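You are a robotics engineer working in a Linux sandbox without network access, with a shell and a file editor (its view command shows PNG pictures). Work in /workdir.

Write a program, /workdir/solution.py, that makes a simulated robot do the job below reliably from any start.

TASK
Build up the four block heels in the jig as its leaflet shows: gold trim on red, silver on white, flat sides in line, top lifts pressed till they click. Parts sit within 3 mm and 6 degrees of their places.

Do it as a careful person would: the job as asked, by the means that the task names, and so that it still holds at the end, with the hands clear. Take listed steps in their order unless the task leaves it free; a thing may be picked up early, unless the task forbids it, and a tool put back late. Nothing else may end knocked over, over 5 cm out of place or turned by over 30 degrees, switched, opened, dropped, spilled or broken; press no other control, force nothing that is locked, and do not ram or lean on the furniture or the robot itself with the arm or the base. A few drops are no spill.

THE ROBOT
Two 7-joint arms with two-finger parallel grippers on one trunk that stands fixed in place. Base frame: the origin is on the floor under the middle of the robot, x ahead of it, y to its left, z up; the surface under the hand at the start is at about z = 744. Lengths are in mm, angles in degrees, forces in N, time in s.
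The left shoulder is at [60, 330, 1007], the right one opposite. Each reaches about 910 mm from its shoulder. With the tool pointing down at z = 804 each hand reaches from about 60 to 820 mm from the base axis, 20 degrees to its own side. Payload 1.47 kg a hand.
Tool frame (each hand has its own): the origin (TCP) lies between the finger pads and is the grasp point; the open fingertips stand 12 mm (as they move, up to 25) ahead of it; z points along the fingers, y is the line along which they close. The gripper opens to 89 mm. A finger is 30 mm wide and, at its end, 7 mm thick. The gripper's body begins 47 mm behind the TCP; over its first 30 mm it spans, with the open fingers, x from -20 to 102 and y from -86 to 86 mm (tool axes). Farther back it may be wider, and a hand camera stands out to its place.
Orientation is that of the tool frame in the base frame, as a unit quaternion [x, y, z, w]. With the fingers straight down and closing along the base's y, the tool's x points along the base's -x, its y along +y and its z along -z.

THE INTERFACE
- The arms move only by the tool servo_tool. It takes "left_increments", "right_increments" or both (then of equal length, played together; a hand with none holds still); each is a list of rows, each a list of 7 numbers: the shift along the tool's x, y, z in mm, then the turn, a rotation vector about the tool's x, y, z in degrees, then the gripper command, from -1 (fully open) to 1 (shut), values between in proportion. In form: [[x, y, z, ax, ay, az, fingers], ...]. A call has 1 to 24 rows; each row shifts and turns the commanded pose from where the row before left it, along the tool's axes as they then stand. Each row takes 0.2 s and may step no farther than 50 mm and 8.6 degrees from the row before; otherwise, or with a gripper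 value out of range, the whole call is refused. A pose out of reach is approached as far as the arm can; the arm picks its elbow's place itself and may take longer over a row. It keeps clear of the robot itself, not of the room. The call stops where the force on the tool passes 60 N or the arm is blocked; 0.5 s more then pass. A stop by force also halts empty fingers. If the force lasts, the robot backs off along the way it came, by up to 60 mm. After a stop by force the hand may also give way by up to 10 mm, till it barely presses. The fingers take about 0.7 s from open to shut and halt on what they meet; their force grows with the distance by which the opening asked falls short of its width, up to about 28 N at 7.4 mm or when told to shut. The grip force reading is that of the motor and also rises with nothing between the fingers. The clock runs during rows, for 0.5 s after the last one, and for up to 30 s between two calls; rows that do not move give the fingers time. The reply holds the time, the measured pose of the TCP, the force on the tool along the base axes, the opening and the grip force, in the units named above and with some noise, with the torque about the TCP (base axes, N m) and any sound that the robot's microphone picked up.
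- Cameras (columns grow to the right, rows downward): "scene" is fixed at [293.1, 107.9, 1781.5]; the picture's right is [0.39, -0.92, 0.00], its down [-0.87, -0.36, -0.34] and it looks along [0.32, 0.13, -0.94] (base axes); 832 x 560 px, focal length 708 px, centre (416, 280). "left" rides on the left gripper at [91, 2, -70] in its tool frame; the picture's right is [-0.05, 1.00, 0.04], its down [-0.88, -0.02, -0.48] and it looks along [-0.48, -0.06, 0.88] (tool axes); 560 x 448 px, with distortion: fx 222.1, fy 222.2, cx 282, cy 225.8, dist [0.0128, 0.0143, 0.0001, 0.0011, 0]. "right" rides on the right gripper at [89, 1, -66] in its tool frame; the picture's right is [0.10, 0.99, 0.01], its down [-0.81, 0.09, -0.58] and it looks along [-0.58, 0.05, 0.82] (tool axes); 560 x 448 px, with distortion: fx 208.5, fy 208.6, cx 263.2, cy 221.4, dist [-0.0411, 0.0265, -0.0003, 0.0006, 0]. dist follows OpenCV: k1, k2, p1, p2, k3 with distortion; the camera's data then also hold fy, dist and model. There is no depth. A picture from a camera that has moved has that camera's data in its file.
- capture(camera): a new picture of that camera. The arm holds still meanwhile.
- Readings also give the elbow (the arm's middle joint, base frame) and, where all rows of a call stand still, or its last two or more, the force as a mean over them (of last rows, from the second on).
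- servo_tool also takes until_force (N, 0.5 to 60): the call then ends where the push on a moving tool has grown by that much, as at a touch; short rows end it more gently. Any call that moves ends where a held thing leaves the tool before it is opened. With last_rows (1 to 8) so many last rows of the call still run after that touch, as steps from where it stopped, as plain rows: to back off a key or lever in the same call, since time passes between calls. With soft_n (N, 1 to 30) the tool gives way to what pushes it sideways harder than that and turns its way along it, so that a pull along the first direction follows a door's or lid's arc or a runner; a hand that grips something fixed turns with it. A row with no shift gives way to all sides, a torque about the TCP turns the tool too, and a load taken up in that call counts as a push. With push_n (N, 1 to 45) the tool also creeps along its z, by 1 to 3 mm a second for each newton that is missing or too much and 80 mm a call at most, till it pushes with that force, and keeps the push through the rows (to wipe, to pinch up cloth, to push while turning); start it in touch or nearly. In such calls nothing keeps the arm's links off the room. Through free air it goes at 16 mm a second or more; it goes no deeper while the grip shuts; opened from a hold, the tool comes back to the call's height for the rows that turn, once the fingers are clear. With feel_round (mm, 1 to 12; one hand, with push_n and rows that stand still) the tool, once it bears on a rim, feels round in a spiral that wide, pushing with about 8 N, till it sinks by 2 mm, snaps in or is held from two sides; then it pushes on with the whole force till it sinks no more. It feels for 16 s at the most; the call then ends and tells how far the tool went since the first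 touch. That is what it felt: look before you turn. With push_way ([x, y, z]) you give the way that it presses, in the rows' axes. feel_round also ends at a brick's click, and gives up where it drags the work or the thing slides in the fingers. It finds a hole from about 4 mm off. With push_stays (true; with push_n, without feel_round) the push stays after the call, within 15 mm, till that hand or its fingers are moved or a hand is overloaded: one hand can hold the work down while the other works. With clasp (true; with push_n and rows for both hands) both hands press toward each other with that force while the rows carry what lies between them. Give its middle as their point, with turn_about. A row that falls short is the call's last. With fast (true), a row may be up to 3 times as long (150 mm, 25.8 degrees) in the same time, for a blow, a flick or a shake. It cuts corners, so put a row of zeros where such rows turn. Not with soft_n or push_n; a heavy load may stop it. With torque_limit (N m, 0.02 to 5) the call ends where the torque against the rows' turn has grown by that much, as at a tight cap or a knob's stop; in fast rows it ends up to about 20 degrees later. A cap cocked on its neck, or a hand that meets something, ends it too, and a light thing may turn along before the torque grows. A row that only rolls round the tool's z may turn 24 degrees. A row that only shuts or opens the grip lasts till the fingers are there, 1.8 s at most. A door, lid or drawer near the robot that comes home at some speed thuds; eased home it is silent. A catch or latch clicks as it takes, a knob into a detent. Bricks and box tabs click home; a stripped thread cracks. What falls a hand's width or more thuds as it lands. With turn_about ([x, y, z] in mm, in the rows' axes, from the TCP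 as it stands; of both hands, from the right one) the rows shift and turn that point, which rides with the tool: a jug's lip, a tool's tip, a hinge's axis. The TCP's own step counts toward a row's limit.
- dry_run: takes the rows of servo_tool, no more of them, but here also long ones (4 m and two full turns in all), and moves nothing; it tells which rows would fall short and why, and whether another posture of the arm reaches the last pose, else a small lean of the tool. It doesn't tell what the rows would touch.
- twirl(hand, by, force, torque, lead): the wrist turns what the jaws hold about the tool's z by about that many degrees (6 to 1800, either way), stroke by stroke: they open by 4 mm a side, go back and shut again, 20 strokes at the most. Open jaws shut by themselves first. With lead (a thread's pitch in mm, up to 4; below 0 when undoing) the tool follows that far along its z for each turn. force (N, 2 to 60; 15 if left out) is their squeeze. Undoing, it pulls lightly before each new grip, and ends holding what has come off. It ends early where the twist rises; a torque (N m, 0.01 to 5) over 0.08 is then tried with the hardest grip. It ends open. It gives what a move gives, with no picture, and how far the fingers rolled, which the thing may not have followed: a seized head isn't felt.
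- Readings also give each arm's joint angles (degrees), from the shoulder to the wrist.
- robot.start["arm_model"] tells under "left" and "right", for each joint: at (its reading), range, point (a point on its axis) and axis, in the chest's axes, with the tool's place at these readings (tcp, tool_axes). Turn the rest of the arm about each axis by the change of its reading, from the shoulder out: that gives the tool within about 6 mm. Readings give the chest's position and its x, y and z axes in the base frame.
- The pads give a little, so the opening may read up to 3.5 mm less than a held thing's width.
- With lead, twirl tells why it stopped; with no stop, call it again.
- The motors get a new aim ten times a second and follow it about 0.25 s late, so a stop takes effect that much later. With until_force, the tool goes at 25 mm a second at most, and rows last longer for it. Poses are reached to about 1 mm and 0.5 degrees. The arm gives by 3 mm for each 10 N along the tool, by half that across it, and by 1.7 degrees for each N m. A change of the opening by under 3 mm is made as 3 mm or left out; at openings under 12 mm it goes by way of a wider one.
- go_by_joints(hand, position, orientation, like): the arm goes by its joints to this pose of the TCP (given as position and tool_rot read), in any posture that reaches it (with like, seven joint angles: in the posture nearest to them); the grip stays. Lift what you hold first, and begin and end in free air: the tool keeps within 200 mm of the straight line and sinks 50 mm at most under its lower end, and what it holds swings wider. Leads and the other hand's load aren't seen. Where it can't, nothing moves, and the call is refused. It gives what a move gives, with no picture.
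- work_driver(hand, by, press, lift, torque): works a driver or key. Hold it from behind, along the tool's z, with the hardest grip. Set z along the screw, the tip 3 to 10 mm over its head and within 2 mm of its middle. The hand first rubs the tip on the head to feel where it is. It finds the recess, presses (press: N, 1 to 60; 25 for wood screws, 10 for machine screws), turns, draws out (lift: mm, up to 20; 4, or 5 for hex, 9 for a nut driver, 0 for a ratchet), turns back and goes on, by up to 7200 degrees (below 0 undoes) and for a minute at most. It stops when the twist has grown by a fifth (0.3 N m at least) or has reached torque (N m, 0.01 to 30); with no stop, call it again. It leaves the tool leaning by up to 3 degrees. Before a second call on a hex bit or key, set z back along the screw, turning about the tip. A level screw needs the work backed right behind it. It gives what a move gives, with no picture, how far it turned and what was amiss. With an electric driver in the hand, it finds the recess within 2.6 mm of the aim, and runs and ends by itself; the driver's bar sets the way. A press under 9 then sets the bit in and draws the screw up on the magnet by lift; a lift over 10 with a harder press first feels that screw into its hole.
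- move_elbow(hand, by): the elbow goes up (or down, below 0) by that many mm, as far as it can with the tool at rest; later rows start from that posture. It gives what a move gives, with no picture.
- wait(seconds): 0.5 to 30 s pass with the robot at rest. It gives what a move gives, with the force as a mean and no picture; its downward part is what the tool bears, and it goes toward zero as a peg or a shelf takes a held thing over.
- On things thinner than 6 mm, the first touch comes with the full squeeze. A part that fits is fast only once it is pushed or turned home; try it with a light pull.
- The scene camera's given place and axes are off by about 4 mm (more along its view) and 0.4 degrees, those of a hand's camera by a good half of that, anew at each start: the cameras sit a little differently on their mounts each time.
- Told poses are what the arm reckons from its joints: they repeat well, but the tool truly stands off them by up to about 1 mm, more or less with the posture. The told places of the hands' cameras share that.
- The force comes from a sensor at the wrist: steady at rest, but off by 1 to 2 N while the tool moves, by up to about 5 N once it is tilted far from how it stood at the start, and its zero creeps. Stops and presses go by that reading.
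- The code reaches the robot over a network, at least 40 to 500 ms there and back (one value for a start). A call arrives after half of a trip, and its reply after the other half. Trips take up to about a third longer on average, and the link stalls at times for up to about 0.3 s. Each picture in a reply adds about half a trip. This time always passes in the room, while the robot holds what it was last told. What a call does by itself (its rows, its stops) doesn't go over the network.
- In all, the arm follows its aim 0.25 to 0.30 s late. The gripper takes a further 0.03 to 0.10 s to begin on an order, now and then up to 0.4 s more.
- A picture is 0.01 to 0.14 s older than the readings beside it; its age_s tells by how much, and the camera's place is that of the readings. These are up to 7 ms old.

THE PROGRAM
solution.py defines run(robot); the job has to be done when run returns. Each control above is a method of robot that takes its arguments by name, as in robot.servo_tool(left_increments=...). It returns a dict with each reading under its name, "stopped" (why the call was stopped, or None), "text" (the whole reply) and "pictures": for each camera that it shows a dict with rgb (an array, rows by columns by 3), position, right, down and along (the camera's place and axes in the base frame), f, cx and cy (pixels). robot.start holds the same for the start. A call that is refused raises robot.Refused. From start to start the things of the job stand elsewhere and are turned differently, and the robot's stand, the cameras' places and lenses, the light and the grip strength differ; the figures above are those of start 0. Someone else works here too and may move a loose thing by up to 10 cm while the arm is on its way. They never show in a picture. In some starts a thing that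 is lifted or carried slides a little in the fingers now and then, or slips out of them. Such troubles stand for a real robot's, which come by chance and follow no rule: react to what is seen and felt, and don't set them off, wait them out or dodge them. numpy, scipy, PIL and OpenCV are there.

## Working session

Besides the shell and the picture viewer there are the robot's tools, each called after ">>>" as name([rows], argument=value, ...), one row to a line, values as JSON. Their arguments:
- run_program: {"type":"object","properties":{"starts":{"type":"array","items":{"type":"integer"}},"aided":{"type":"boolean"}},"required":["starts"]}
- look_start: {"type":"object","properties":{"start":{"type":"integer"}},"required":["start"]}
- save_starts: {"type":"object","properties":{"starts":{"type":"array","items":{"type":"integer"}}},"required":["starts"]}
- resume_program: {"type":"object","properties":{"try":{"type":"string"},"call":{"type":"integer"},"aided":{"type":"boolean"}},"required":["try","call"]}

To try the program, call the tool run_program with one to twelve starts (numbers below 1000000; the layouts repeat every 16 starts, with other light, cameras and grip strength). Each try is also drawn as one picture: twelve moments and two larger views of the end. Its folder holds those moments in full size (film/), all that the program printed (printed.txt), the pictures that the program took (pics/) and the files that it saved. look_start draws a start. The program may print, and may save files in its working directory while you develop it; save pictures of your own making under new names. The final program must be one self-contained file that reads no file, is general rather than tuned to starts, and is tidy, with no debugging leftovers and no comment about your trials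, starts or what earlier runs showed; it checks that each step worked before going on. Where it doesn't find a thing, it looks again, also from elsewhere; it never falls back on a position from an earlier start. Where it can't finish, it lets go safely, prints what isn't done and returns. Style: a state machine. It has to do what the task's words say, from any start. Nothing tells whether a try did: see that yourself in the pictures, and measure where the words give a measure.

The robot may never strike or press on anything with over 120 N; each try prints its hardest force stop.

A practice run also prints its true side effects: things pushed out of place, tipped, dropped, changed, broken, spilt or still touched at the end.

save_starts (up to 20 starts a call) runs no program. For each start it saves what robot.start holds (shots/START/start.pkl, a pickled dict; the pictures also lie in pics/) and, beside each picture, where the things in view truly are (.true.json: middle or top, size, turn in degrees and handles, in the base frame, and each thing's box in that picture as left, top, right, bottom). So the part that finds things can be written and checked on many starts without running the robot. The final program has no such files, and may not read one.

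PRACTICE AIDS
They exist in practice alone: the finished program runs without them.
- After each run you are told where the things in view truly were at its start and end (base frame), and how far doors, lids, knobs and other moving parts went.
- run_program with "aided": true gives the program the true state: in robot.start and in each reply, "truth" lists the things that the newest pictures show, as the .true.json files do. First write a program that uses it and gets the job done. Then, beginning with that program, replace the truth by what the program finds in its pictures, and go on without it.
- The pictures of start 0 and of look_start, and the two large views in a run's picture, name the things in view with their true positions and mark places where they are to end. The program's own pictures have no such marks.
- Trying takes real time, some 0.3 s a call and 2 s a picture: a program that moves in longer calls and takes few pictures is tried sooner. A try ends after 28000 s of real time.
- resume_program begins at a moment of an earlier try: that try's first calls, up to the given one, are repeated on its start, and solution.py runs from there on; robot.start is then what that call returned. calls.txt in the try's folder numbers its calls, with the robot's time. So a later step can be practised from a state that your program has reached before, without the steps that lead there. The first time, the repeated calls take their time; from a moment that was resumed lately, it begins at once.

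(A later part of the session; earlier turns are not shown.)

```bash
cd /workdir && cat src/37_bench.py
```

```text
# ------------------------------------------------------ what is on the bench

SURE_SCORE, SURE_SHARE, SEEN_SHARE = 0.34, 0.64, 0.52
KIT_SPREAD = 450
ERROR_LEEWAY = [2, 2, 3, 0.25, 0.25, 0.25, 1, 1]
COUNTS = {"bottle": 4, "tube rack": 1, "lift rack": 1,
          "keeper": 1, "heel": 4, "tube": 4, "trim": 4, "lift": 4}
BERTHS = 18, 12, 6
TRIM_FOR = {"red": "gold", "white": "silver"}
STEADY_TILTS = {"heel": (0, HEEL_SIDE_TILT, 180), "tube": (0, 7, 90), "trim": (0, 90),
                "lift": (90, 180)}
ASKEW_TILTS = {"heel": range(10, 180, 20), "tube": (20, 45, 65, 80), "trim": range(10, 90, 17),
               "lift": range(10, 180, 20)}
# A flat side's distance from the bore, half length, widest turn, and change of colour at its foot.
FLAT_SIDES = {"heel": (HEEL_FOOT, 18, 10, (0, 1, 0)),
              "trim": (TRIM_RADIUS, 13.5, 35, (1, -0.5, -0.5))}


def clarity(kind):
    """How clearly a kind of part shows its edges; the tubes mirror what is round them."""
    return 0.72 if kind == "tube" else 1.0


def blue(view):
    return np.float32(view.blueness > 0.3)


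def red(view):
    return np.uint8(view.tint[..., 0] < -0.35)


def votes(views, points, layer=lambda view: view.mat):
    """In how many views each point lies on a layer, and how many views show it at all."""
    hits = shown = 0
    for view in views:
        pixels = view.project(points)
        shown = shown + view.shows(pixels)
        hits = hits + (view.shows(pixels) & (sample(layer(view), pixels) > 0))
    return hits, shown


def bottles(views, grid):
    """The cells where no mat shows under a red cap; a bottle's foot may look like the mat."""
    bare, shown = votes(views, grid)
    solid = bare < 0.75 * shown
    for height in (90, 110):
        solid &= votes(views, grid + Z * height)[0] == 0
    caps = votes(views, grid + Z * CAP_HEIGHT, red)[0] > 0
    return grown(grown(np.uint8(solid), -5) & grown(np.uint8(caps), 3), 5) > 0


def warmth(views, points, percent):
    """How red or golden the warmest few of some points are in most of the best views."""
    return -np.median([np.percentile(sample(view.blueness, view.project(points)), percent)
                       for view in best_views(views, points.mean(0), 5)])


class Bench:
    """What the robot knows of the jig, the parts and the other things."""

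    def __init__(self):
        self.scale, self.level = 1.0, ROUGH_LEVEL
        self.jig, self.labels, self.things, self.doubts = None, [], [], []
        self.top = np.ones(BENCH_HIGH - BENCH_LOW, np.uint8)
        self.carved = self.clutter = self.top * TALLEST
        self.usual_oddities, self.berth = 0.0, BERTHS[0]

    def all_of(self, kind):
        return [thing for thing in self.things if thing.kind == kind]

    def lacks(self, kind, colour=None):
        """Whether some of a kind are not known; where they come in colours, half have each."""
        known = sum(colour in (None, thing.colour) for thing in self.all_of(kind))
        return known < COUNTS[kind] / (2 if colour else 1)

    def relief(self, without=None):
        """All that is in the way; the bottles topple easily and are given a berth."""
        things = heights_of([thing for thing in self.things if thing is not without], self.level)
        shunned = grown(heights_of(self.all_of("bottle"), self.level - self.berth), self.berth)
        return Relief(np.max([self.clutter, things, shunned], 0), self.level)

    def screens(self, thing):
        """The bodies that may hide some of a thing."""
        low, high = thing.corners.min(0) - (50, 50, -1), thing.corners.max(0) + 50
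        return [other.body for other in self.things if other is not thing
                and np.all((other.corners.max(0) > low) & (other.corners.min(0) < high))]

    def overlaps(self, thing):
        """Whether a thing would reach well into a known one."""
        edges = thing.shape.edges[:, 0]
        core = carry(thing.pose, (edges + edges.mean(0)) / 2)
        return any(shape.holds(carry(inverse(pose), core)).mean() > 0.1
                   for shape, pose in self.screens(thing))

    def nest(self, number):
        return self.jig.pose @ shift(y=(1.5 - number) * NEST_PITCH * self.scale)

    # The jig.

    def set_jig(self, values):
        self.scale, self.level = values[4], values[2] - JIG_THICKNESS * values[4]
        self.jig = Thing("jig", self.scale, upright(values[:3], values[3]))
        self.things = [self.jig]

    def find_jig(self, views):
        grid = level_grid(BENCH_LOW, BENCH_HIGH, 4, self.level + JIG_THICKNESS / 2)
        grey = blend(views, grid, lambda view: (1 - view.mat) * (np.abs(view.blueness) < 0.35))
        offsets = np.vstack([offsets_within(15, 2.5) + Z * z for z in range(-20, 25, 4)])
        found = []
        for plate, scale in itertools.product(oblongs(grey, grid, 350, 110, 2),
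                                              np.arange(0.9, 1.16, 0.05)):
            near = best_views(views, place_of(plate), 3)
            poses = [plate @ turn(Z * yaw) @ shift(6) for yaw in (-2, 0, 2, 178, 180, 182)]
            if len(near) > 1:
                score, pose = search(near, SHAPES["jig"].scaled(scale), poses, offsets)[0]
                found.append((score, [*place_of(pose), yaw_of(pose), scale]))
        if not found or max(found)[0] < 0.28:
            raise Trouble("the jig is not in sight")
        self.set_jig(max(found)[1])

    def calibrate_roughly(self, views, arm):
        """Find the shift of an arm's camera on its mount with which the jig fits its views best."""
        arm.errors[:], shifts = 0, offsets_within(8, 0.75)
        scores = sum(edge_scores(view, *self.jig.body, -shifts @ view.pose[:3, :3].T)
                     for view in views)
        arm.errors[:3] = shifts[scores.argmax()]

    def calibrate(self, views, arms, height_leeway=12.0):
        """Fit the jig's place and size together with the errors of the arms and their cameras."""
        def sightings(values):
            self.set_jig(values)
            for arm, errors in zip(arms, np.split(values[5:], len(arms))):
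                arm.errors[:] = errors
            return [(view, *self.jig.body) for view in views]

        adjust(sightings, [*self.jig.place, yaw_of(self.jig.pose), self.scale,
                           *np.ravel([arm.errors for arm in arms])],
               [6, 6, height_leeway, 1, 0.03] + ERROR_LEEWAY * len(arms), (7, 5, 4, 3, 2, 2))

    def read_labels(self, views):
        """The labels of the red nests are red."""
        rim = self.scale * np.array([(x, y, 0) for y in (-18, 18)
                                     for x in np.linspace(LABEL_X[0] + 2, LABEL_X[1] - 2, 4)])
        redness = [warmth(views, carry(self.nest(k), rim), 40) for k in range(4)]
        note("hue", "labels", np.round(redness, 2))
        self.labels = ["red" if hue > np.median(redness) else "white" for hue in redness]

    # The other things.

    def carve(self, views):
        """Map the bench top and how high things may stand: it is free where the mat shows."""
        grid = level_grid(BENCH_LOW + 1.5, BENCH_HIGH, 4, self.level)
        heights = np.full(grid.shape[:2], TALLEST, np.uint8)
        for height in (0, 1, 6, 12, 18, 25, 32, 40, 50, 60, 75, 90, 110, 130, 150, 175, 200):
            bare, shown = votes(views, grid[heights == TALLEST] + Z * height)
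            free = (bare > 1) | ((bare > 0) & (shown < 4) & (height > 0))
            heights[heights == TALLEST] = np.where(free, height, TALLEST)
        heights[bottles(views, grid)] = TALLEST
        self.carved = np.kron(heights, np.ones((4, 4), np.uint8))
        mat = cv2.findNonZero(grown(np.uint8(self.carved == 0), -10))
        if mat is None:
            raise Trouble("the bench is not in sight")
        self.top = cv2.fillConvexPoly(np.zeros_like(self.carved), cv2.convexHull(mat), 1)
        self.map_clutter()

    def map_clutter(self):
        """Map what else stands there: wide things are leaning leaflets, slim ones bottles."""
        heights = self.carved
        heights[(self.top == 0) | (grown(heights_of(self.things, self.level), 5) > 0)] = 0
        leaflets = grown(grown(np.uint8(heights > 40), -50), 75) > 0
        slopes = np.where(leaflets, 2 * np.cumsum(leaflets & (heights > 0), 0), BOTTLE_HEIGHT)
        tall = grown(grown(np.uint8((heights > 100) & ~leaflets), -6), 26)
        heights = grown(grown(np.uint8(np.minimum(heights, slopes)), -9), 11)
        self.clutter = np.maximum(heights, tall * BOTTLE_HEIGHT)

    def oddities(self, views):
        """A map of the edges that no known thing accounts for, with cells of 4 mm."""
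        bodies = [carry(thing.pose, body) for thing in self.things[1:]
                  for body in thing.shape.bodies]

        @functools.cache
        def odd_edges(view):
            edges = (view.edge_maps.max(0) > 181) | (view.edge_maps.min(0) < 75)
            odd = 255 * np.uint8(edges & ~view.cover(bodies, 3))
            for pixel in edge_pixels(view, *self.jig.body)[1]:
                cv2.circle(odd, np.round(pixel).astype(int), 4, 0, -1)
            return cv2.GaussianBlur(odd, (0, 0), 3)

        grids = [level_grid(BENCH_LOW, BENCH_HIGH, 4, self.level + z) for z in (6, 20, 34, 48)]
        maps = [blend(views, grid, odd_edges, lambda odd: cv2.blur(odd, (3, 3))) for grid in grids]
        odd = cv2.GaussianBlur(np.max(maps, 0) / 255, (0, 0), 1.8)
        return np.maximum(odd - 0.5 * ring(odd, 10)[-2], 0) * self.top[cells_of(grids[0])]

    def odd_spots(self, views, point, span):
        """The places round a point where most has changed since the first survey."""
        grid = level_grid(BENCH_LOW, BENCH_HIGH, 4, self.level)
        nearness = 1 / (1 + ((grid - point)[..., :2] ** 2).sum(2) / span ** 2)
        change = np.float32((self.oddities(views) - 0.8 * self.usual_oddities) * nearness)
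        return [grid[at] for at in peaks(change, 5 + span / 60, 5, 0.03)]

    # The parts.

    def match(self, kind, views, poses, reach, askew=False):
        """The score and the thing that fit the pictures best near some poses, if any does."""
        thing = Thing(kind, self.scale, poses[0])
        views, screens = best_views(views, thing.place, 5), self.screens(thing)
        if len(views) < 2:
            return None
        rocking = 8 if askew else 3 if kind == "lift" else 0.1
        leeway = 3, 3, 2 if askew else 0.5, rocking, rocking, 10
        if askew and kind != "tube":
            coarse = [view.halved for view in views[:3]]
            offsets = np.vstack([offsets_within(reach + 5, 2.5) + Z * z for z in (0, 4, 8)])
            poses, reach = [refit(coarse, thing.shape, pose, leeway, (3, 2, 2), screens)[0]
                            for _, pose in search(coarse, thing.shape, poses, offsets)[:60]], 0
        guesses = search(views[:4], thing.shape, poses, offsets_within(reach, 1.5))
        fits = [refit(views, thing.shape, pose, leeway, (3, 2, 2), screens)
                for _, pose in guesses[:25 if askew else 6]]
        fits = [pose for pose, share in fits if share > SURE_SHARE * clarity(kind)]
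        far_out = max(0, norm(thing.place - self.jig.place) - KIT_SPREAD)
        needed = (SURE_SCORE + min(far_out / 2000, 0.08)) * clarity(kind) - 0.04 * askew
        for score, pose in search(views, thing.shape, fits, np.zeros((1, 3)), screens):
            thing.pose = pose
            if score > needed and not self.overlaps(thing):
                thing.colour = self.colour_of(thing, views)
                return score - 0.04 * askew, thing
        return None

    def colour_of(self, thing, views):
        """A gold plate that glares white still shows its colour in its hole."""
        if thing.kind == "heel":
            flank = carry(thing.pose, circle(HEEL_TOP, HEEL_HEIGHT / 4) * self.scale)
            return "red" if warmth(views, flank, 25) > 0.55 else "white"
        if thing.kind == "trim":
            face = carry(thing.pose, offsets_within(12, 1) + Z * TRIM_HEIGHT * self.scale)
            return "gold" if warmth(views, face, 5) > 0.4 else "silver"
        return None

    def match_bottles(self, views):
        """The matches of a bottle where something tall stands."""
        grid = level_grid(BENCH_LOW, BENCH_HIGH, 4, self.level)
        tall = cv2.blur(np.float32(self.clutter[cells_of(grid)] == BOTTLE_HEIGHT), (25, 25))
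        for at in peaks(tall, 10, 20, 0.4):
            yield self.match("bottle", views, [shift(*grid[at])], 30)

    def oblongs_of(self, kind, views, layer, height, count):
        """The poses of a long thing, its top at a height, that fit the oblongs of its colour."""
        size = np.ptp(SHAPES[kind].corners, axis=0) * self.scale
        grid = level_grid(BENCH_LOW, BENCH_HIGH, 4, self.level + height * self.scale)
        image = blend(views, grid, layer) * self.top[cells_of(grid)]
        return [top @ shift(z=-size[2]) for top in oblongs(image, grid, size[1], size[0], count)]

    def match_oblongs(self, kind, views, layer, count):
        """The matches of a long thing that lies flat on the bench."""
        for pose in self.oblongs_of(kind, views, layer, SHAPES[kind].corners[:, 2].max(), count):
            yield self.match(kind, views, [pose @ turn(Z * yaw) for yaw in range(-2, 3)], 8)

    def match_fallen_keeper(self, views):
        """The matches of the keeper on its side, propped up or on top of other things."""
        middle = shift(z=0.6 * KEEPER_HEIGHT * self.scale)
        for height in range(8, 70, 10):
            for flat in self.oblongs_of("keeper", views, blue, height, 1):
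                for rolls in ((0, 25, -25), (90,), (-90,)):
                    turns = itertools.product((-2, 0, 2), range(-10, 11, 2), rolls)
                    match = self.match("keeper", views, [
                        flat @ middle @ turn(Z * yaw) @ turn(X * pitch) @ turn(Y * roll)
                        @ inverse(middle) for yaw, pitch, roll in turns], 3, askew=True)
                    if match:
                        pose = match[1].pose @ shift(y=self.keeper_offset(match[1].pose, views))
                        yield self.match("keeper", views, [pose], 0, askew=True)

    def keeper_offset(self, pose, views):
        """How far along its length from a pose the keeper's colour is seen."""
        steps, evidence = np.arange(-320, 321), 0
        top = pose[2, 0] * KEEPER_WIDTH / 2, 0, (0.6 + 0.4 * pose[2, 2]) * KEEPER_HEIGHT
        line = carry(pose, np.outer(steps, Y) + self.scale * np.array(top))
        for view in views:
            pixels = view.project(line)
            evidence = evidence + view.shows(pixels) * sample(blue(view) - view.mat, pixels)
        covered = np.convolve(evidence, np.ones(round(KEEPER_LENGTH * self.scale)), "same")
        return steps[np.argmax(covered - 0.2 * np.abs(steps))]

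    def rests(self, kind):
        """The ways in which a part lies at the origin, grouped by the height of its top."""
        if kind != "lift":
            return [(HEIGHTS[kind], [np.eye(4)])]
        tilted = [shift(z=9.5 * self.scale) @ turn(LIFT_TILT * carry(turn(Z * way), Y))
                  for way in (180, 93, -93, 45, -45, 0)]
        racked = shift(z=LIFT_RACK[2] * self.scale)
        overturned = shift(z=LIFT_HEIGHT * self.scale) @ turn(180 * X)
        return [(15.0, tilted), (LIFT_RACK[2] + LIFT_HEIGHT, [racked]), (LIFT_HEIGHT, [overturned])]

    def match_rounds(self, kind, views):
        """The matches of a heel or a trim plate at dark holes, or of a lift at black spots."""
        parts = [thing for thing in self.things if thing.kind in HEIGHTS]
        taken = grown(heights_of(parts, self.level), 5) | grown(self.clutter, -30)
        for height, rests in self.rests(kind):
            grid = level_grid(BENCH_LOW, BENCH_HIGH, 2, self.level + height * self.scale)
            if kind == "lift":
                marks, reach = blend(views, grid, lambda view: view.blackness, blots), 12
            else:
                marks, reach = blend(views, grid, lambda view: view.shade, holes), 4
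            for at in peaks(marks * (self.top * (taken == 0))[cells_of(grid)], 12, 36, 0.12):
                poses = [upright((*grid[at][:2], self.level), yaw) @ shift(*-5 * rest[:2, 2]) @ rest
                         for yaw in range(0, 360, 15) for rest in rests]
                yield self.match(kind, views, poses, reach)

    def match_fallen(self, kind, views, spot):
        """The matches of a part that rests or leans anyhow on whatever there is round a spot."""
        heights = heights_of(self.things, self.level)[cells_of(spot + offsets_within(18, 1))]
        floors = list(self.level + np.flatnonzero(np.bincount(heights) > 120))
        if kind == "tube" and heights.any():
            floors.append(self.jig.place[2] + NEST_HEIGHT * self.scale)
        shape, step = SHAPES[kind].scaled(self.scale), 10 if kind == "tube" else 20
        groups = [([tilt], False) for tilt in STEADY_TILTS[kind]] + [(ASKEW_TILTS[kind], True)]
        for floor, (tilts, askew) in itertools.product(floors, groups):
            spins = range(0, 360, 360 if kind == "tube" else 24 if askew else 90)
            poses = []
            for tilt, spin in itertools.product(tilts, spins):
                rest = shape.grounded(turn(Y * tilt) @ turn(Z * spin))
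                ways = np.arange(0, 360, step / math.sin(math.radians(tilt)) if askew else step)
                poses += [upright((*spot[:2], floor), way) @ rest for way in ways]
            match = self.match(kind, views, poses, 15, askew)
            if match and (kind != "tube" or self.stands_out(match[1], views)):
                yield match

    def stands_out(self, thing, views):
        """Whether a thing is still seen when the edges of the known things do not count."""
        scores, screens = [], self.screens(thing)
        for view in map(copy.copy, best_views(views, thing.place, 5)):
            known = np.zeros_like(view.unhidden)
            for shape, pose in screens:
                others = [body for body in screens if body[0] is not shape]
                edges = shape.edges[edge_pixels(view, shape, pose, others)[0]]
                strokes = edges[:, :1] + shape.spacing * edges[:, 1:2] * [[-0.5], [0.5]]
                cv2.polylines(known, np.int32(view.project(carry(pose, strokes)).round()), False, 1, 3)
            view.edge_maps = np.where(known, np.uint8(128), view.edge_maps)
            scores.append(edge_scores(view, *thing.body, np.zeros((1, 3)), screens))
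        return np.mean(scores) > 0.15

    def racked_tubes(self, racks):
        """The tubes as they stand in full racks."""
        feet = [self.scale * np.array([0, hole * TUBE_PITCH, TUBE_OVER_BENCH - TUBE_LENGTH])
                for hole in np.arange(-1.5, 2)]
        return [Thing("tube", self.scale, rack.pose @ shift(*foot))
                for rack in racks for foot in feet]

    def holds_tubes(self, rack, views):
        views, offsets = best_views(views, rack.place, 5), offsets_within(1, 0.5)
        return np.mean([search(views, tube.shape, [tube.pose], offsets, [rack.body])[0][0]
                        for tube in self.racked_tubes([rack])]) > 0.12

    def tube_mouth(self, view, point):
        """Where the top of an upright tube is seen from near by at a point; None if it is not."""
        spot, contrast = dark_spot(view, point, (TUBE_BORE + 0.3) * self.scale)
        return spot if contrast > 0.3 and norm(view.eye - point) < view.focal[0] else None

    def find(self, kind, views, spots=()):
        """Add the best matches of a kind till all are known; at the spots one may have fallen."""
        if not self.lacks(kind):
            return
        if kind == "keeper":
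            matches = [*self.match_oblongs(kind, views, blue, 3),
                       *(self.match_fallen_keeper(views) if spots else ())]
        elif kind == "bottle":
            matches = self.match_bottles(views)
        elif "rack" in kind:
            matches = [match for match in self.match_oblongs(kind, views, lambda view: view.wood, 8)
                       if match and (kind != "tube rack" or self.holds_tubes(match[1], views))]
        elif kind == "tube":
            matches = [(1, tube) for tube in self.racked_tubes(self.all_of("tube rack"))
                       if not self.overlaps_kin(tube) and self.see_again(tube, views)]
        else:
            matches = self.match_rounds(kind, views)
        found = list(filter(None, matches))
        for rank, spot in enumerate(spots if kind in ASKEW_TILTS else (), 1):
            matches = list(self.match_fallen(kind, views, spot))
            found += [(score - 0.02 * rank, thing) for score, thing in matches]
            if any(score > (SURE_SCORE + 0.06) * clarity(kind) for score, _ in matches):
                break
        found.sort(key=lambda match: norm(match[1].place - self.jig.place) / 3000 - match[0])
        for _, thing in found:
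            doubts = sum(norm(thing.place - place) < 10 for place in self.doubts)
            if self.lacks(kind, thing.colour) and not self.overlaps_kin(thing) and doubts < 3:
                self.things.append(thing)
        if kind == "tube rack":
            self.things += self.racked_tubes(self.all_of(kind))
        self.map_clutter()

    def overlaps_kin(self, thing):
        """Whether one of its kind is known at a thing's place."""
        width = np.ptp(thing.shape.corners[:, 0])
        return any(norm((other.place - thing.place)[:2]) < 0.7 * width
                   for other in self.all_of(thing.kind))

    def see_again(self, thing, views, reach=6, yaws=(0, -8, 8)):
        """Bring a thing's pose up to date; tells whether it is still about where it was."""
        if thing.kind == "tube" and tilt_of(thing.pose) < 15:
            top = carry(thing.pose, Z * TUBE_LENGTH * self.scale)
            mouths = [self.tube_mouth(view, top) for view in best_views(views, top, 3)]
            mouths = [mouth for mouth in mouths if mouth is not None]
            thing.pose = shift(*np.mean(mouths or [top], 0) - top) @ thing.pose
            note("seen", thing, thing.pose, len(mouths), views[-1])
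            return bool(mouths)
        screens, offsets = self.screens(thing), offsets_within(reach, 0.75)
        if thing.kind == "keeper" and not views[0].shows(views[0].project(thing.corners), 4).all():
            offsets = np.outer(np.arange(-reach, reach + 0.1, 0.75), np.cross(thing.pose[:3, 1], Z))
        poses = [moved_to(turn(Z * yaw) @ thing.pose, thing.place) for yaw in yaws]
        _, pose = search(views, thing.shape, poses, offsets, screens)[0]
        rocking = 2 if 15 < tilt_of(pose) < 60 else 0.05
        leeway = 1.5, 1.5, 0.05 + rocking / 20, rocking, rocking, 5
        pose, share = refit(views, thing.shape, pose, leeway, (3, 2, 2), screens)
        note("seen", thing, pose, share, views[-1])
        if share < SEEN_SHARE * clarity(thing.kind):
            return False
        thing.pose = pose
        return thing.kind != "keeper" or abs(self.keeper_offset(pose, views)) < 12

    def see_flat_side(self, part, view):
        """Bring up to date how a covered part is turned; tells whether that can be seen.

        A heel's foot is darker than the jig beside it.  A plate's flat side mirrors the
        keeper, so that it is less red than the heel under its edge.
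        """
        flat, half, most, colour = FLAT_SIDES[part.kind]
        edge = self.scale * np.linspace((-flat, -half, 0), (-flat, half, 0), 28)
        edges = edge + np.arange(-3.5, 3.6, 0.125)[:, None, None] * X
        across = 1.2 * X * norm(view.eye - part.place) / view.focal[0]

        def contrast(pose):
            inside, outside = (np.log(sample(view.rgb, view.project(carry(pose, line))) + 12)
                               for line in (edges + across, edges - across))
            return ((outside - inside) @ colour).mean(1).max()

        pose = max((part.pose @ turn(Z * yaw) for yaw in np.arange(-most, most, 0.5)), key=contrast)
        note("seen", part, pose, contrast(pose), view)
        if contrast(pose) < 0.1:
            return False
        part.pose = pose
        return True
```

```bash
cd /workdir && cat src/40_arm.py src/50_grasp.py src/60_move.py
```

```text
# ------------------------------------------------------------------- arms

TOOL_DOWN = np.diag([1.0, -1.0, -1.0, 1.0])
LEAST_HOLD = 4.0
WIDEST_SWING = 70, 90, 180, 90, 110, 90, 150
WRIST_ROLLS = np.radians(np.arange(-110, 111))
WRIST_SIDES = np.column_stack([np.cos(WRIST_ROLLS), np.sin(WRIST_ROLLS)])
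BALL = unit(box_points([((-1, 1),) * 3], 0.7))
FOREARM_BALLS = (0, 75), (110, 58), (220, 62)


class Arm:
    """One arm with its gripper and camera; readings is shared by both arms."""

    def __init__(self, robot, side, readings):
        self.robot, self.side, self.readings = robot, side, readings
        self.model = robot.start["arm_model"][side]
        self.chest = np.array(robot.start["chest position"])
        points, axes, tool = self.chain(np.zeros(7))
        self.shoulder, self.sense = points[1], np.sign(axes[0][2])
        self.upper_arm, self.forearm = (points[3] - points[1])[::2], (points[5] - points[3])[::2]
        self.wrist_offset, self.hand_length = np.abs(place_of(tool) - points[5])[::2]
        self.errors = np.zeros(len(ERROR_LEEWAY))
        self.camera = inverse(self.pose) @ View(robot.start["pictures"][side], self.errors).pose
        self.aim, self.grip, self.tare = self.pose, -1.0, np.zeros(3)
        self.hold, self.clicks = None, 0

    @property
    def pose(self):
        pose = shift(*self.readings[self.side + "_position"])
        pose[:3, :3] = Rotation.from_quat(self.readings[self.side + "_tool_rot"]).as_matrix()
        return self.correction @ pose

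    @property
    def correction(self):
        """The shift from where the arm reckons its tool to be to where it is."""
        return shift(*self.errors[6:])

    @property
    def gap(self):
        return self.readings[self.side + "_finger_gap"]

    @property
    def holding(self):
        return self.hold is not None and self.gap > LEAST_HOLD

    @property
    def force(self):
        return self.readings[self.side + "_force"] - self.tare

    @property
    def joints(self):
        return np.array(self.readings[self.side + "_joint angles"])

    def chain(self, joints):
        """The joints' points and axes, and the tool's pose, at these joint angles."""
        motion, points, axes = shift(*self.chest), [], []
        for angle, at, point, axis in zip(joints, *map(self.model.get, ("at", "point", "axis"))):
            points.append(carry(motion, point))
            axes.append(motion[:3, :3] @ axis)
            pivot = shift(*point)
            motion = motion @ pivot @ turn(unit(axis) * (angle - at)) @ inverse(pivot)
        tool = shift(*self.model["tcp"])
        tool[:3, :3] = np.transpose(self.model["tool_axes"])
        return np.array(points), np.array(axes), motion @ tool

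    def posture(self, pose):
        """Elbow-up joint angles for a pose, and how much farther the arm could stretch.

        The wrist lies beside the tool's axis, on the side where its hinge fits the forearm.
        """
        down = pose[:3, 2]
        neck = place_of(pose) - self.hand_length * down - self.shoulder
        ahead = unit(np.cross(down, (-neck[1], neck[0], 0)))
        left = np.cross(ahead, down)
        outward, hinge = WRIST_SIDES @ (ahead, left), WRIST_SIDES @ (left, -ahead)
        x, y, z = (neck - self.wrist_offset * outward).T
        span, swing = np.sqrt(x * x + y * y + z * z), np.arctan2(y, x)
        upper, fore = norm(self.upper_arm), norm(self.forearm)
        near, far = (np.arccos(np.clip((a * a + span * span - b * b) / (2 * a * span), -1, 1))
                     for a, b in ((upper, fore), (fore, upper)))
        shoulder = np.arccos(z / span) - near - math.atan2(*self.upper_arm)
        pitch = np.arccos(z / span) + far - math.atan2(*self.forearm)
        along = np.column_stack([np.sin(pitch) * np.cos(swing), np.sin(pitch) * np.sin(swing),
                                 np.cos(pitch)])
        misfit = np.abs((along * hinge).sum(1))
        k = np.argmin(misfit + 0.1 * np.abs(WRIST_ROLLS))
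        across = np.array([-math.sin(swing[k]), math.cos(swing[k]), 0])
        joints = np.degrees([swing[k], shoulder[k], 0, pitch[k] - shoulder[k],
                             math.atan2(np.cross(across, hinge[k]) @ along[k], across @ hinge[k]),
                             math.atan2(along[k] @ outward[k], along[k] @ down),
                             math.atan2(-outward[k] @ pose[:3, 1], outward[k] @ pose[:3, 0])])
        joints[::2] *= self.sense
        return joints, upper + fore - span[k] if misfit[k] < 0.07 else -1.0

    def reaches(self, pose, spare=14):
        joints, stretch = self.posture(pose)
        return (stretch > spare and joints[0] < 74 and joints[3] < 160 and -30 < joints[5] < 150
                and abs(joints[4]) < (100 if joints[5] > 14 else 45) and abs(joints[6]) < 168)

    def bulk(self, pose, gap):
        """Points all over the hand, the wrist and the forearm with the tool at a pose."""
        points, axes, _ = self.chain(self.posture(pose)[0])
        back = axes[4] * np.sign(axes[4] @ (points[3] - points[5]))
        hand = hand_points(round(gap), tuple(place_of(self.camera)))
        return np.vstack([carry(pose, hand)] + [points[5] + length * back + radius * BALL
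                                                for length, radius in FOREARM_BALLS])

    def azimuth(self, point):
        return bearing(point[:2] - self.shoulder[:2])

    def call(self, control, **arguments):
        reply = getattr(self.robot, control)(**arguments)
        self.readings.update(reply)
        self.clicks += bool(re.search("heard:.*(snap|click)", reply["text"]))
        return reply

    def rows(self, rows, **options):
        rows = [[*map(float, row), self.grip] for row in rows]
        return self.call("servo_tool", **{self.side + "_increments": rows}, **options)

    def swing(self, pose, joints, halvings=3):
        """Go to a pose and a posture by the joints; a wide or refused swing is halved."""
        if np.all(np.abs(joints - self.joints) < WIDEST_SWING) or not halvings:
            try:
                return self.swing_once(pose, joints)
            except self.robot.Refused as refusal:
                if not halvings:
                    raise Trouble(f"the {self.side} arm finds no way") from refusal
        middle = (self.joints + joints) / 2
        self.swing(self.chain(middle)[2], middle, halvings - 1)
        return self.swing(pose, joints, halvings - 1)

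    def swing_once(self, pose, joints):
        told = inverse(self.correction) @ pose
        reply = self.call("go_by_joints", hand=self.side, position=place_of(told).tolist(),
                          orientation=Rotation.from_matrix(told[:3, :3]).as_quat().tolist(),
                          like=joints.tolist())
        if reply["stopped"] or norm(place_of(self.pose - pose)) > 8:
            self.aim = self.pose
            raise Trouble(f"the {self.side} arm was stopped on its way: {reply['stopped']}")
        self.aim, self.tare = pose, self.tare + self.force

    def slide(self, pose, stride=30.0, pause=0, **options):
        """Go to a pose along a straight line; returns the last reply."""
        start = self.aim
        way, twist = place_of(pose) - place_of(start), turn_of(inverse(start) @ pose)
        count = max(1, math.ceil(norm(way) / stride), math.ceil(norm(twist) / 7))
        rows = [[*(way / count) @ (start @ turn(twist * k / count))[:3, :3], *twist / count]
                for k in range(count)] + [[0] * 6] * pause
        self.aim = pose
        for first in range(0, len(rows), 24):
            reply = self.rows(rows[first:first + 24], **options)
            if reply["stopped"]:
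                gone = (place_of(self.pose) - place_of(start)) @ unit(way)
                self.aim = moved_to(start, place_of(start) + gone * unit(way))
                if norm(twist) > 0.5 or norm(place_of(self.aim) - place_of(self.pose)) > 3:
                    self.aim = self.pose
                break
        return reply

    def nudge(self, way, **options):
        return self.slide(shift(*way) @ self.aim, **options)

    def close_in(self, pose, heights):
        """Come down to a pose by stages, making up for each miss; False if it meets something."""
        for height in heights:
            if self.slide(shift(z=height) @ pose, 4, until_force=5)["stopped"]:
                return False
            miss, twist = place_of(self.pose - self.aim), turn_of(inverse(self.aim) @ self.pose)
            self.aim = shift(*miss[:2] / 2) @ self.aim @ turn(twist / 2)
        return True

    def sink_to(self, z, stride=1.5):
        """Go straight down to a height, or till the tool touches."""
        self.nudge(Z * (z - self.aim[2, 3]), stride=stride, until_force=4)

    def press(self, force):
        """Press straight down till it clicks or the force is reached.

        A pressing arm strains outward, so each step draws it in by what the wrist feels.
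        """
        inward = unit((self.shoulder - place_of(self.pose)) * (1, 1, 0))
        start, clicks = self.aim, self.clicks
        for _ in range(30):
            reply = self.nudge(-2.5 * Z + 0.6 * inward + 0.12 * self.force * (1, 1, 0), pause=1)
            if (reply["stopped"] or self.clicks > clicks or self.force[2] > force
                    or place_of(start - self.pose)[2] > 8):
                break
        self.slide(start, 4)

    def feel_round(self, width, force):
        """Feel round on a rim for the way down."""
        self.rows([[0] * 6] * 2, push_n=force, feel_round=width,
                  push_way=(-Z @ self.aim[:3, :3]).tolist())
        self.ease()

    def tap_round(self, z):
        """Tap round on a rim, without dragging it, till the tool gets down to a height."""
        over = shift(z=2.5) @ self.aim
        for offset in np.vstack([circle(1.1, 0, corners=6), circle(2.1, 0, corners=11)]):
            self.nudge(Z * (over[2, 3] - self.aim[2, 3]))
            self.slide(shift(*offset) @ over)
            self.sink_to(z - 1.5)
            if self.pose[2, 3] < z or not self.holding:
                break

    def ease(self):
        """Give way till the tool hardly bears on anything."""
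        for _ in range(12):
            self.aim = self.pose
            if norm(self.force) < 1.8:
                break
            self.nudge(self.force * (0.15, 0.15, 0.35), stride=4, pause=1)

    def open_to(self, gap):
        self.grip = float(np.clip(1 - 2 * gap / FULL_GAP, -1, 1))
        return self.rows([[0] * 6] * 2)

    def picture(self):
        view = View(self.robot.capture(camera=self.side)["pictures"][self.side], self.errors)
        view.mask_hand(self.correction @ view.told @ inverse(self.camera), self.gap)
        return view


# ---------------------------------------------------------- choosing grasps

CARRYING, TIPPING, SEATING = range(3)
LEANS = (0, 8, -8, 16, -16, 25, -25, LIFT_TILT, -LIFT_TILT)
CORNER_HOLDS = (*((0, aside) for aside in (0, 11, -11, 12.5, -12.5)),
                (15, -6.5), (-15, 6.5), (15, -23), (-15, 23), (30, -2), (-30, 2),
                *itertools.product((45, 55, 62), (-1, 3, 7)))
GRIP_POINTS = {"heel": [(-2, 0, 24)], "keeper": [(0, y, 12) for y in (0, 105, -105)],
               "tube": [(0, 0, TUBE_LENGTH - 6)], "trim": [(0, 0, 4)], "lift": [(0, 0, 4)]}
RELAY_COST, DEAD_END_COST = 6, 40


@dataclasses.dataclass
class Grasp:
    """The tool's pose in a part's frame, the part's width there, and what the hold is good for."""

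    tool: np.ndarray
    width: float
    opening: float
    cost: float
    good_for: int = SEATING
    on_floor: bool = False


@dataclasses.dataclass
class Plan:
    """An arm takes a part so and brings it to a goal, which is its seat if the plan is final."""

    arm: Arm
    grasp: Grasp
    goal: np.ndarray
    final: bool
    cost: float


def pinch(point, yaw, lean, width, inset=7.0):
    """The tool's pose with the edge of its fingertips through a point.

    When the tool leans, the point lies inset from the fingertips' lower corner.
    """
    aside = np.sign(lean) * (FINGER_HALF_WIDTH - inset)
    return upright(point, yaw) @ turn(-Y * lean) @ shift(aside, 0, tip_reach(width)) @ TOOL_DOWN


def usual_grasps(kind, scale):
    """The ways of holding a part from its upper side."""
    if kind == "tube":
        width, top = 2 * TUBE_RADIUS * scale, TUBE_LENGTH * scale
        return [Grasp(pinch(Z * (top - 13 + abs(lean) / 9), yaw, lean, width, 13), width, 21,
                      abs(lean) / 20) for yaw in range(0, 360, 20) for lean in LEANS[:8]]
    if kind == "keeper":
        width, thickness = KEEPER_WIDTH * scale, (KEEPER_HEIGHT - KEEPER_FEET) * scale
        grasps = []
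        for yaw, gap, spare in itertools.product((90, -90), (0, 1, -1), (12, 6)):
            spot, cost = shift(y=gap * NEST_PITCH * scale), 1.5 * abs(gap) + 4 / spare
            grasps += [Grasp(spot @ shift(z=5 + abs(roll) / 6) @ turn(Y * roll)
                             @ pinch((0, 0, 0), yaw, 0, width), width, width + spare,
                             cost + abs(roll) / 4, CARRYING if roll else SEATING)
                       for roll in (0, 6, -6, 12, -12, 18, -18)]
            grasps += [Grasp(spot @ shift(z=KEEPER_HEIGHT * scale - thickness / 2) @ turn(Y * roll)
                             @ pinch((0, 0, 0), yaw, 0, thickness), thickness, thickness + spare,
                             cost, TIPPING) for roll in (90, -90)]
        return grasps
    width = 2 * scale * {"heel": 19.0, "trim": TRIM_RADIUS, "lift": 16.2}[kind]
    grasps = []
    for yaw, lean, spare in itertools.product((0, 90, 180, 270), LEANS, (14, 7)):
        height = {"heel": 26 * scale, "trim": 1.8 + abs(lean) / 8.5, "lift": 1.8}[kind]
        if kind != "trim" or height < 5:
            grasps.append(Grasp(pinch(Z * height, yaw, lean, width), width, width + spare,
                                abs(lean) / (10 if kind == "trim" else 25) + 4 / spare))
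        if kind == "lift":
            grasps.append(Grasp(pinch(Z * 4.5, yaw, lean, width, 3), width, width + spare,
                                abs(lean) / 25 + 4 / spare + 2))
    return grasps


def bite(points):
    """How wide a part is between the pads, and how likely it is to slip from them.

    The points lie all over its edges, in the tool's axes and from its fingertips.
    """
    depths = np.minimum(FINGER_HALF_WIDTH - np.abs(points[:, 0]), -points[:, 2])
    held, near = points[depths > 1.5], points[depths > -4]
    if len(held) < 4 or np.ptp(near[:, 1]) > np.ptp(held[:, 1]) + 2.5:
        return 0.0, math.inf
    width = np.ptp(held[:, 1])
    one, other = (held[np.abs(held[:, 1] - end) < 0.5, ::2]
                  for end in (held[:, 1].min(), held[:, 1].max()))
    slant = np.linalg.norm(one[:, None] - other, axis=2).min() / max(width, 1)
    return width, np.ptp(near[:, 1]) - width + 8 * slant if slant < 0.55 else math.inf


def makeshift_grasps(part, scale):
    """The ways of taking a part as it lies, mostly between the fingertips' corners."""
    axes = part.pose[:3, :3]
    outline = np.vstack([part.corners, carry(part.pose, part.shape.edges[:, 0])])
    heading = bearing(axes[:, 2]) if 15 < tilt_of(part.pose) < 165 else yaw_of(part.pose)
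    grasps = []
    for point, yaw, (lean, aside) in itertools.product(GRIP_POINTS[part.kind], range(0, 360, 10),
                                                       CORNER_HOLDS):
        frame = upright(carry(part.pose, scale * np.array(point)), heading + yaw)
        local = carry(inverse(frame), outline)
        low, high = local.min(0), local.max(0)
        tips = aside, (low[1] + high[1]) / 2, max(low[2] + 1.2, -14 if part.kind == "lift" else -8)
        width, risk = bite(carry(inverse(pinch(tips, 0, lean, 0, 0)), local) - Z * tip_reach(0))
        closing = np.abs(frame[:3, 1] @ axes)[:2]
        square = (norm(closing) if tilt_of(part.pose) > 60 else closing.max()) > 0.98
        if not (math.isfinite(risk) and high[1] - low[1] < width + 7 < 77):
            continue
        good_for = SEATING if part.kind == "tube" and lean > 50 else TIPPING
        grasps += [Grasp(inverse(part.pose) @ frame @ pinch(tips, 0, lean, width, 0), width,
                         width + spare, 3 + risk + abs(lean) / 25 + (abs(aside) > 10) + 4 / spare,
                         good_for if square else CARRYING, on_floor=tips[2] < low[2] + 2)
                   for spare in (14, 7)]
    return grasps


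def strain(arm, tool, gaps, relief, least=1):
    """How awkward a pose of the tool is; infinite where it is out of reach or has no room."""
    if not (arm.reaches(tool, 5) and arm.reaches(shift(z=60) @ tool, 8)):
        return math.inf
    room = min(relief.room(arm.bulk(tool, gap)) for gap in gaps)
    if room < least:
        return math.inf
    joints, stretch = arm.posture(tool)
    return (4 / max(room, 0.5) + (180 - tilt_of(tool)) / 40 + (joints[6] / 170) ** 2
            + (joints[4] / 80) ** 2 + (joints[5] < 14) + 12 / stretch + 1.5 * max(14 - stretch, 0))


class Planner:
    """Finds the next move of one part: into its seat, or to where it is easier to take.

    A toppled part is tipped up by a quarter turn at a time; only a tube needs no tipping.
    Poses of the tool like those that have failed to get the part are shunned.
    """

    def __init__(self, bench, arms, part, seat, failed):
        self.bench, self.arms, self.part, self.seat, self.failed = bench, arms, part, seat, failed
        self.relief = bench.relief(without=part)
        self.toppled = tilt_of(part.pose) > 60 and part.kind != "tube"

    def lying_cost(self, arm, grasp, pose, least=1):
        tool = pose @ grasp.tool
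        failures = sum(norm(place_of(tool - other)) < 30 and norm((tool - other)[:3, :3]) < 0.5
                       for other in self.failed)
        return grasp.cost + 6 * failures + strain(arm, tool, (grasp.opening, grasp.width),
                                                  self.relief, least)

    def clears_bench(self, arm, grasp, pose):
        return arm.bulk(pose @ grasp.tool, grasp.width)[:, 2].min() > self.bench.level

    def seating(self, arm, grasp):
        """The cost and the pose of the easiest way round in which the part can be seated."""
        step = {"tube": 30, "keeper": 180}.get(self.part.kind, 360)
        above = shift(z={"keeper": 45, "tube": 15, "lift": 8}.get(self.part.kind, 1))
        seats = [self.seat @ turn(Z * yaw) for yaw in range(0, 360, step)]
        costs = [1.5 * strain(arm, above @ seat @ grasp.tool, [grasp.width + 8], self.relief)
                 if grasp.good_for == SEATING else math.inf for seat in seats]
        return min(costs), seats[np.argmin(costs)]

    def tipping(self, arm, grasp):
        """The cost and the pose of the easiest place at which the part can be set down tipped."""
        least, best = math.inf, None
        for cost, pose in self.tipped_stopovers if grasp.good_for >= TIPPING else ():
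            if cost + 1 > least or not self.clears_bench(arm, grasp, pose):
                break
            cost += strain(arm, pose @ grasp.tool, [grasp.opening], self.relief, 3)
            if cost < least:
                least, best = cost, pose
        return least, best

    def tipped_stopovers(self):
        """Where the part could rest on its next face toward upright."""
        kind, pose, tilt = self.part.kind, self.part.pose, tilt_of(self.part.pose)
        side, up = {"heel": (HEEL_SIDE_TILT, 0), "keeper": (90, 41)}.get(kind, (87, LIFT_TILT))
        if tilt > 170:
            return self.stopovers(turn(-Y * side))[:600]
        hinge = unit(np.cross(pose[:3, 2], Z))
        return self.stopovers(turn(hinge * (tilt - (side if tilt > 112 else up))) @ pose)[:600]

    def stopovers(self, attitude):
        """The costs and the poses in which the part could lie so on the mat, the handiest first."""
        if self.part.kind == "lift" and tilt_of(attitude) < 15:
            attitude = turn(-Y * LIFT_TILT)
        rest = self.part.shape.grounded(attitude)
        spots = level_grid(BENCH_LOW, BENCH_HIGH, 15, self.bench.level).reshape(-1, 3)
        spots = spots[grown(self.bench.top, -60)[cells_of(spots)] > 0]
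        detours = (np.linalg.norm(spots - self.part.place, axis=1) / 250
                   + np.linalg.norm(spots - place_of(self.seat), axis=1) / 170)
        outline = carry(rest, self.part.shape.edges[::3, 0]) * [1, 1, 0] + 3 * Z
        found = []
        for yaw in range(0, 360, 10 if self.part.kind == "keeper" else 30):
            rooms = self.relief.room(spots[:, None] + carry(turn(Z * yaw), outline))
            found += [(detour + 30 / room, spot, yaw)
                      for spot, detour, room in zip(spots, detours, rooms) if room >= 12]
        found.sort(key=lambda item: item[0])
        return [(cost, upright(spot, yaw) @ rest)
                for cost, spot, yaw in found[:400] + found[400::7]]

    def resting_place(self, arm, grasp):
        """Where the arm can lay the part down as it holds it."""
        poses = (pose for _, pose in self.stopovers(self.part.pose)
                 if math.isfinite(self.lying_cost(arm, grasp, pose, 5)))
        return next(poses, self.part.pose)

    def best(self):
        """The cheapest plan, if there is any; either end of a lying tube may be its top."""
        part, plan = self.part, self.cheapest()
        if part.kind == "tube" and tilt_of(part.pose) > 60:
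            pose = part.pose
            part.pose = pose @ shift(z=TUBE_LENGTH * self.bench.scale) @ turn(X * 180)
            plan, part.pose = min((plan, pose), (self.cheapest(), part.pose),
                                  key=lambda way: way[0].cost)
        return plan if math.isfinite(plan.cost) else None

    def cheapest(self):
        part, scale = self.part, self.bench.scale
        holds = list(itertools.product(
            self.arms, usual_grasps(part.kind, scale) + makeshift_grasps(part, scale)))
        picks = np.array([self.lying_cost(*hold, part.pose) for hold in holds])
        ending = self.tipping if self.toppled else self.seating
        endings, goals = zip(*(ending(*hold) for hold in holds))
        k = np.argmin(picks + endings)
        plan = Plan(*holds[k], goals[k], not self.toppled, picks[k] + endings[k])

        stopovers = self.stopovers(part.pose)[:1500]
        seconds = sorted((ending + grasp.cost, k)
                         for k, (ending, (arm, grasp)) in enumerate(zip(endings, holds))
                         for _, pose in stopovers[:1]
                         if math.isfinite(ending) and self.clears_bench(arm, grasp, pose))
        for cost, pose in stopovers:
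            if cost + RELAY_COST + picks.min() + min(*endings, DEAD_END_COST) >= plan.cost:
                break
            onward = min([DEAD_END_COST] + [self.lying_cost(*holds[k], pose, 3) + endings[k]
                                            for _, k in seconds[:8]])
            for k in np.argsort(picks)[:4]:
                total = cost + picks[k] + self.lying_cost(*holds[k], pose) + onward
                if total < plan.cost:
                    plan = Plan(*holds[k], pose, False, total)
        note("cost", round(plan.cost, 1))
        return plan

    def shove(self):
        """An arm and the poses of its shut fingers that swing an end of the keeper off the jig."""
        pose, half = self.part.pose, KEEPER_LENGTH / 2 * self.bench.scale
        side = np.sign((self.part.place - self.bench.jig.place) @ pose[:3, 0])
        least, best = math.inf, None
        for arm, end, yaw, push in itertools.product(self.arms, (1, -1), (0, 180), (32, 24, 16)):
            stops = [pose @ pinch((side * out, end * (half + off), 3), yaw, 0, 0)
                     for out, off in ((9, 13), (9, 4), (9 + push, 4 - push))]
            swing = turn(-Z * side * end * math.degrees(push / half / 2))
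            swung = pose @ shift(y=-end * (half + push + 3)) @ swing @ shift(0, end * half, 3)
            cost = sum(strain(arm, stop, [0], self.relief) for stop in stops) + 100 / push
            if cost < least and self.relief.room(carry(swung, self.part.shape.edges[:, 0])) >= 0:
                least, best = cost, (arm, stops)
        return best


# ------------------------------------------------- moving about and looking

class Hands:
    """Both arms: one works over the bench while the other waits at its side."""

    def __init__(self, robot, bench):
        readings = dict(robot.start)
        self.arms = [Arm(robot, side, readings) for side in ("left", "right")]
        self.bench = bench

    @property
    def clicks(self):
        return sum(arm.clicks for arm in self.arms)

    def way_is_clear(self, arm, stops, relief, load):
        def room(pose):
            points = np.vstack([arm.bulk(pose, arm.gap), carry(pose, load)])
            return relief.room(points - 12 * Z)

        needed = min(18, room(stops[0]) - 4, room(stops[-1]) - 4)
        postures = [arm.joints] + [arm.posture(stop)[0] for stop in stops[1:]]
        legs = [np.linspace(start, end, 3 + int(np.abs(end - start).max() / 2))[1:-1]
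                for start, end in zip(postures, postures[1:])]
        return all(room(arm.chain(joints)[2]) >= max(needed, 0) for joints in np.vstack(legs))

    def raised(self, arm, pose, height, load):
        """The pose with all of the hand over a height, drawn in as far as the reach asks."""
        lowest = np.vstack([arm.bulk(pose, arm.gap), carry(pose, load)])[:, 2].min()
        pose = shift(z=max(0, self.bench.level + height - lowest)) @ pose
        for _ in range(20):
            if arm.posture(pose)[1] < 8:
                pose = shift(*10 * unit((arm.shoulder - place_of(pose))[:2])) @ pose
        return pose

    def travel(self, arm, pose, held=None):
        """Bring a hand to a pose by the lowest clear way; from or to a high place, stay high."""
        relief = self.bench.relief(without=held)
        load = carry(arm.hold, held.shape.edges[::2, 0]) if held else np.zeros((1, 3))
        high = max(arm.pose[2, 3], pose[2, 3]) > self.bench.level + TALLEST + 50
        for height in [0, 70, 100, 140] * (not high) + [BOTTLE_HEIGHT + 15, TALLEST + 25]:
            stops = [arm.pose] + [self.raised(arm, end, height, load) for end in (arm.pose, pose)]
            stops = [stop for stop, then in zip(stops[1:], stops[2:] + [pose])
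                     if min(norm(place_of(stop - other)) for other in (then, stops[0])) > 5]
            if self.way_is_clear(arm, [arm.pose, *stops, pose], relief, load):
                break
        for stop in stops + [pose]:
            arm.swing(stop, arm.posture(stop)[0])

    def park(self, arm):
        side = np.sign(arm.shoulder[1])
        pose = upright(arm.shoulder + (90, 350 * side, 75), 75 * side) @ TOOL_DOWN
        if norm(place_of(arm.pose - pose)) > 30:
            self.travel(arm, pose)

    def go(self, arm, pose, held=None):
        for other in self.arms:
            if other is not arm:
                self.park(other)
        self.travel(arm, pose, held)

    def nearest(self, point):
        """The arm that gets at a point best; the one that is out already has a lead."""
        return min(self.arms, key=lambda arm: norm(point - arm.shoulder)
                   + 0.15 * norm(point - place_of(arm.pose)))

    def look(self, arm, point, distance, spin=0, lean=0, held=None):
        """A picture of a point, from as near the wished side as the arm can get."""
        relief = self.bench.relief(without=held)
        changes = itertools.product((0, 40, 80, 130, 190), range(-lean, 45 - lean, 5),
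                                    (0, 25, -25, 50, -50))
        for farther, leaner, turned in sorted(changes, key=lambda c: np.abs(c) @ (1, 3, 2)):
            pose = (upright(point, arm.azimuth(point)) @ turn(-Y * (lean + leaner))
                    @ turn(Z * (spin + turned)) @ shift(z=distance + farther) @ TOOL_DOWN)
            if arm.reaches(pose) and relief.room(arm.bulk(pose, arm.gap) - 25 * Z) >= 26:
                self.go(arm, pose, held)
                return arm.picture()
        raise Trouble(f"the {arm.side} hand cannot look at {np.round(point)}")

    def survey(self, aside):
        """Pictures of the whole bench, from over everything that stands on it."""
        views, height = [], ROUGH_LEVEL + TALLEST + 40
        for arm in self.arms:
            if self.bench.jig is None and arm.pose[2, 3] < height:
                arm.nudge(Z * (height - arm.pose[2, 3]))
        for arm, columns in zip(self.arms, ((160, 400, 640), (-320, -80))):
            for k, y in enumerate(columns):
                for x in (450, 740)[::(-1) ** k]:
                    eye = np.array([x, y]) - aside
                    pose = turn(Z * arm.azimuth(eye)) @ turn(-Y * 24) @ TOOL_DOWN
                    point = *(eye - place_of(pose @ arm.camera)[:2]), height
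                    self.go(arm, moved_to(pose, point))
                    views.append(arm.picture())
        return views
```

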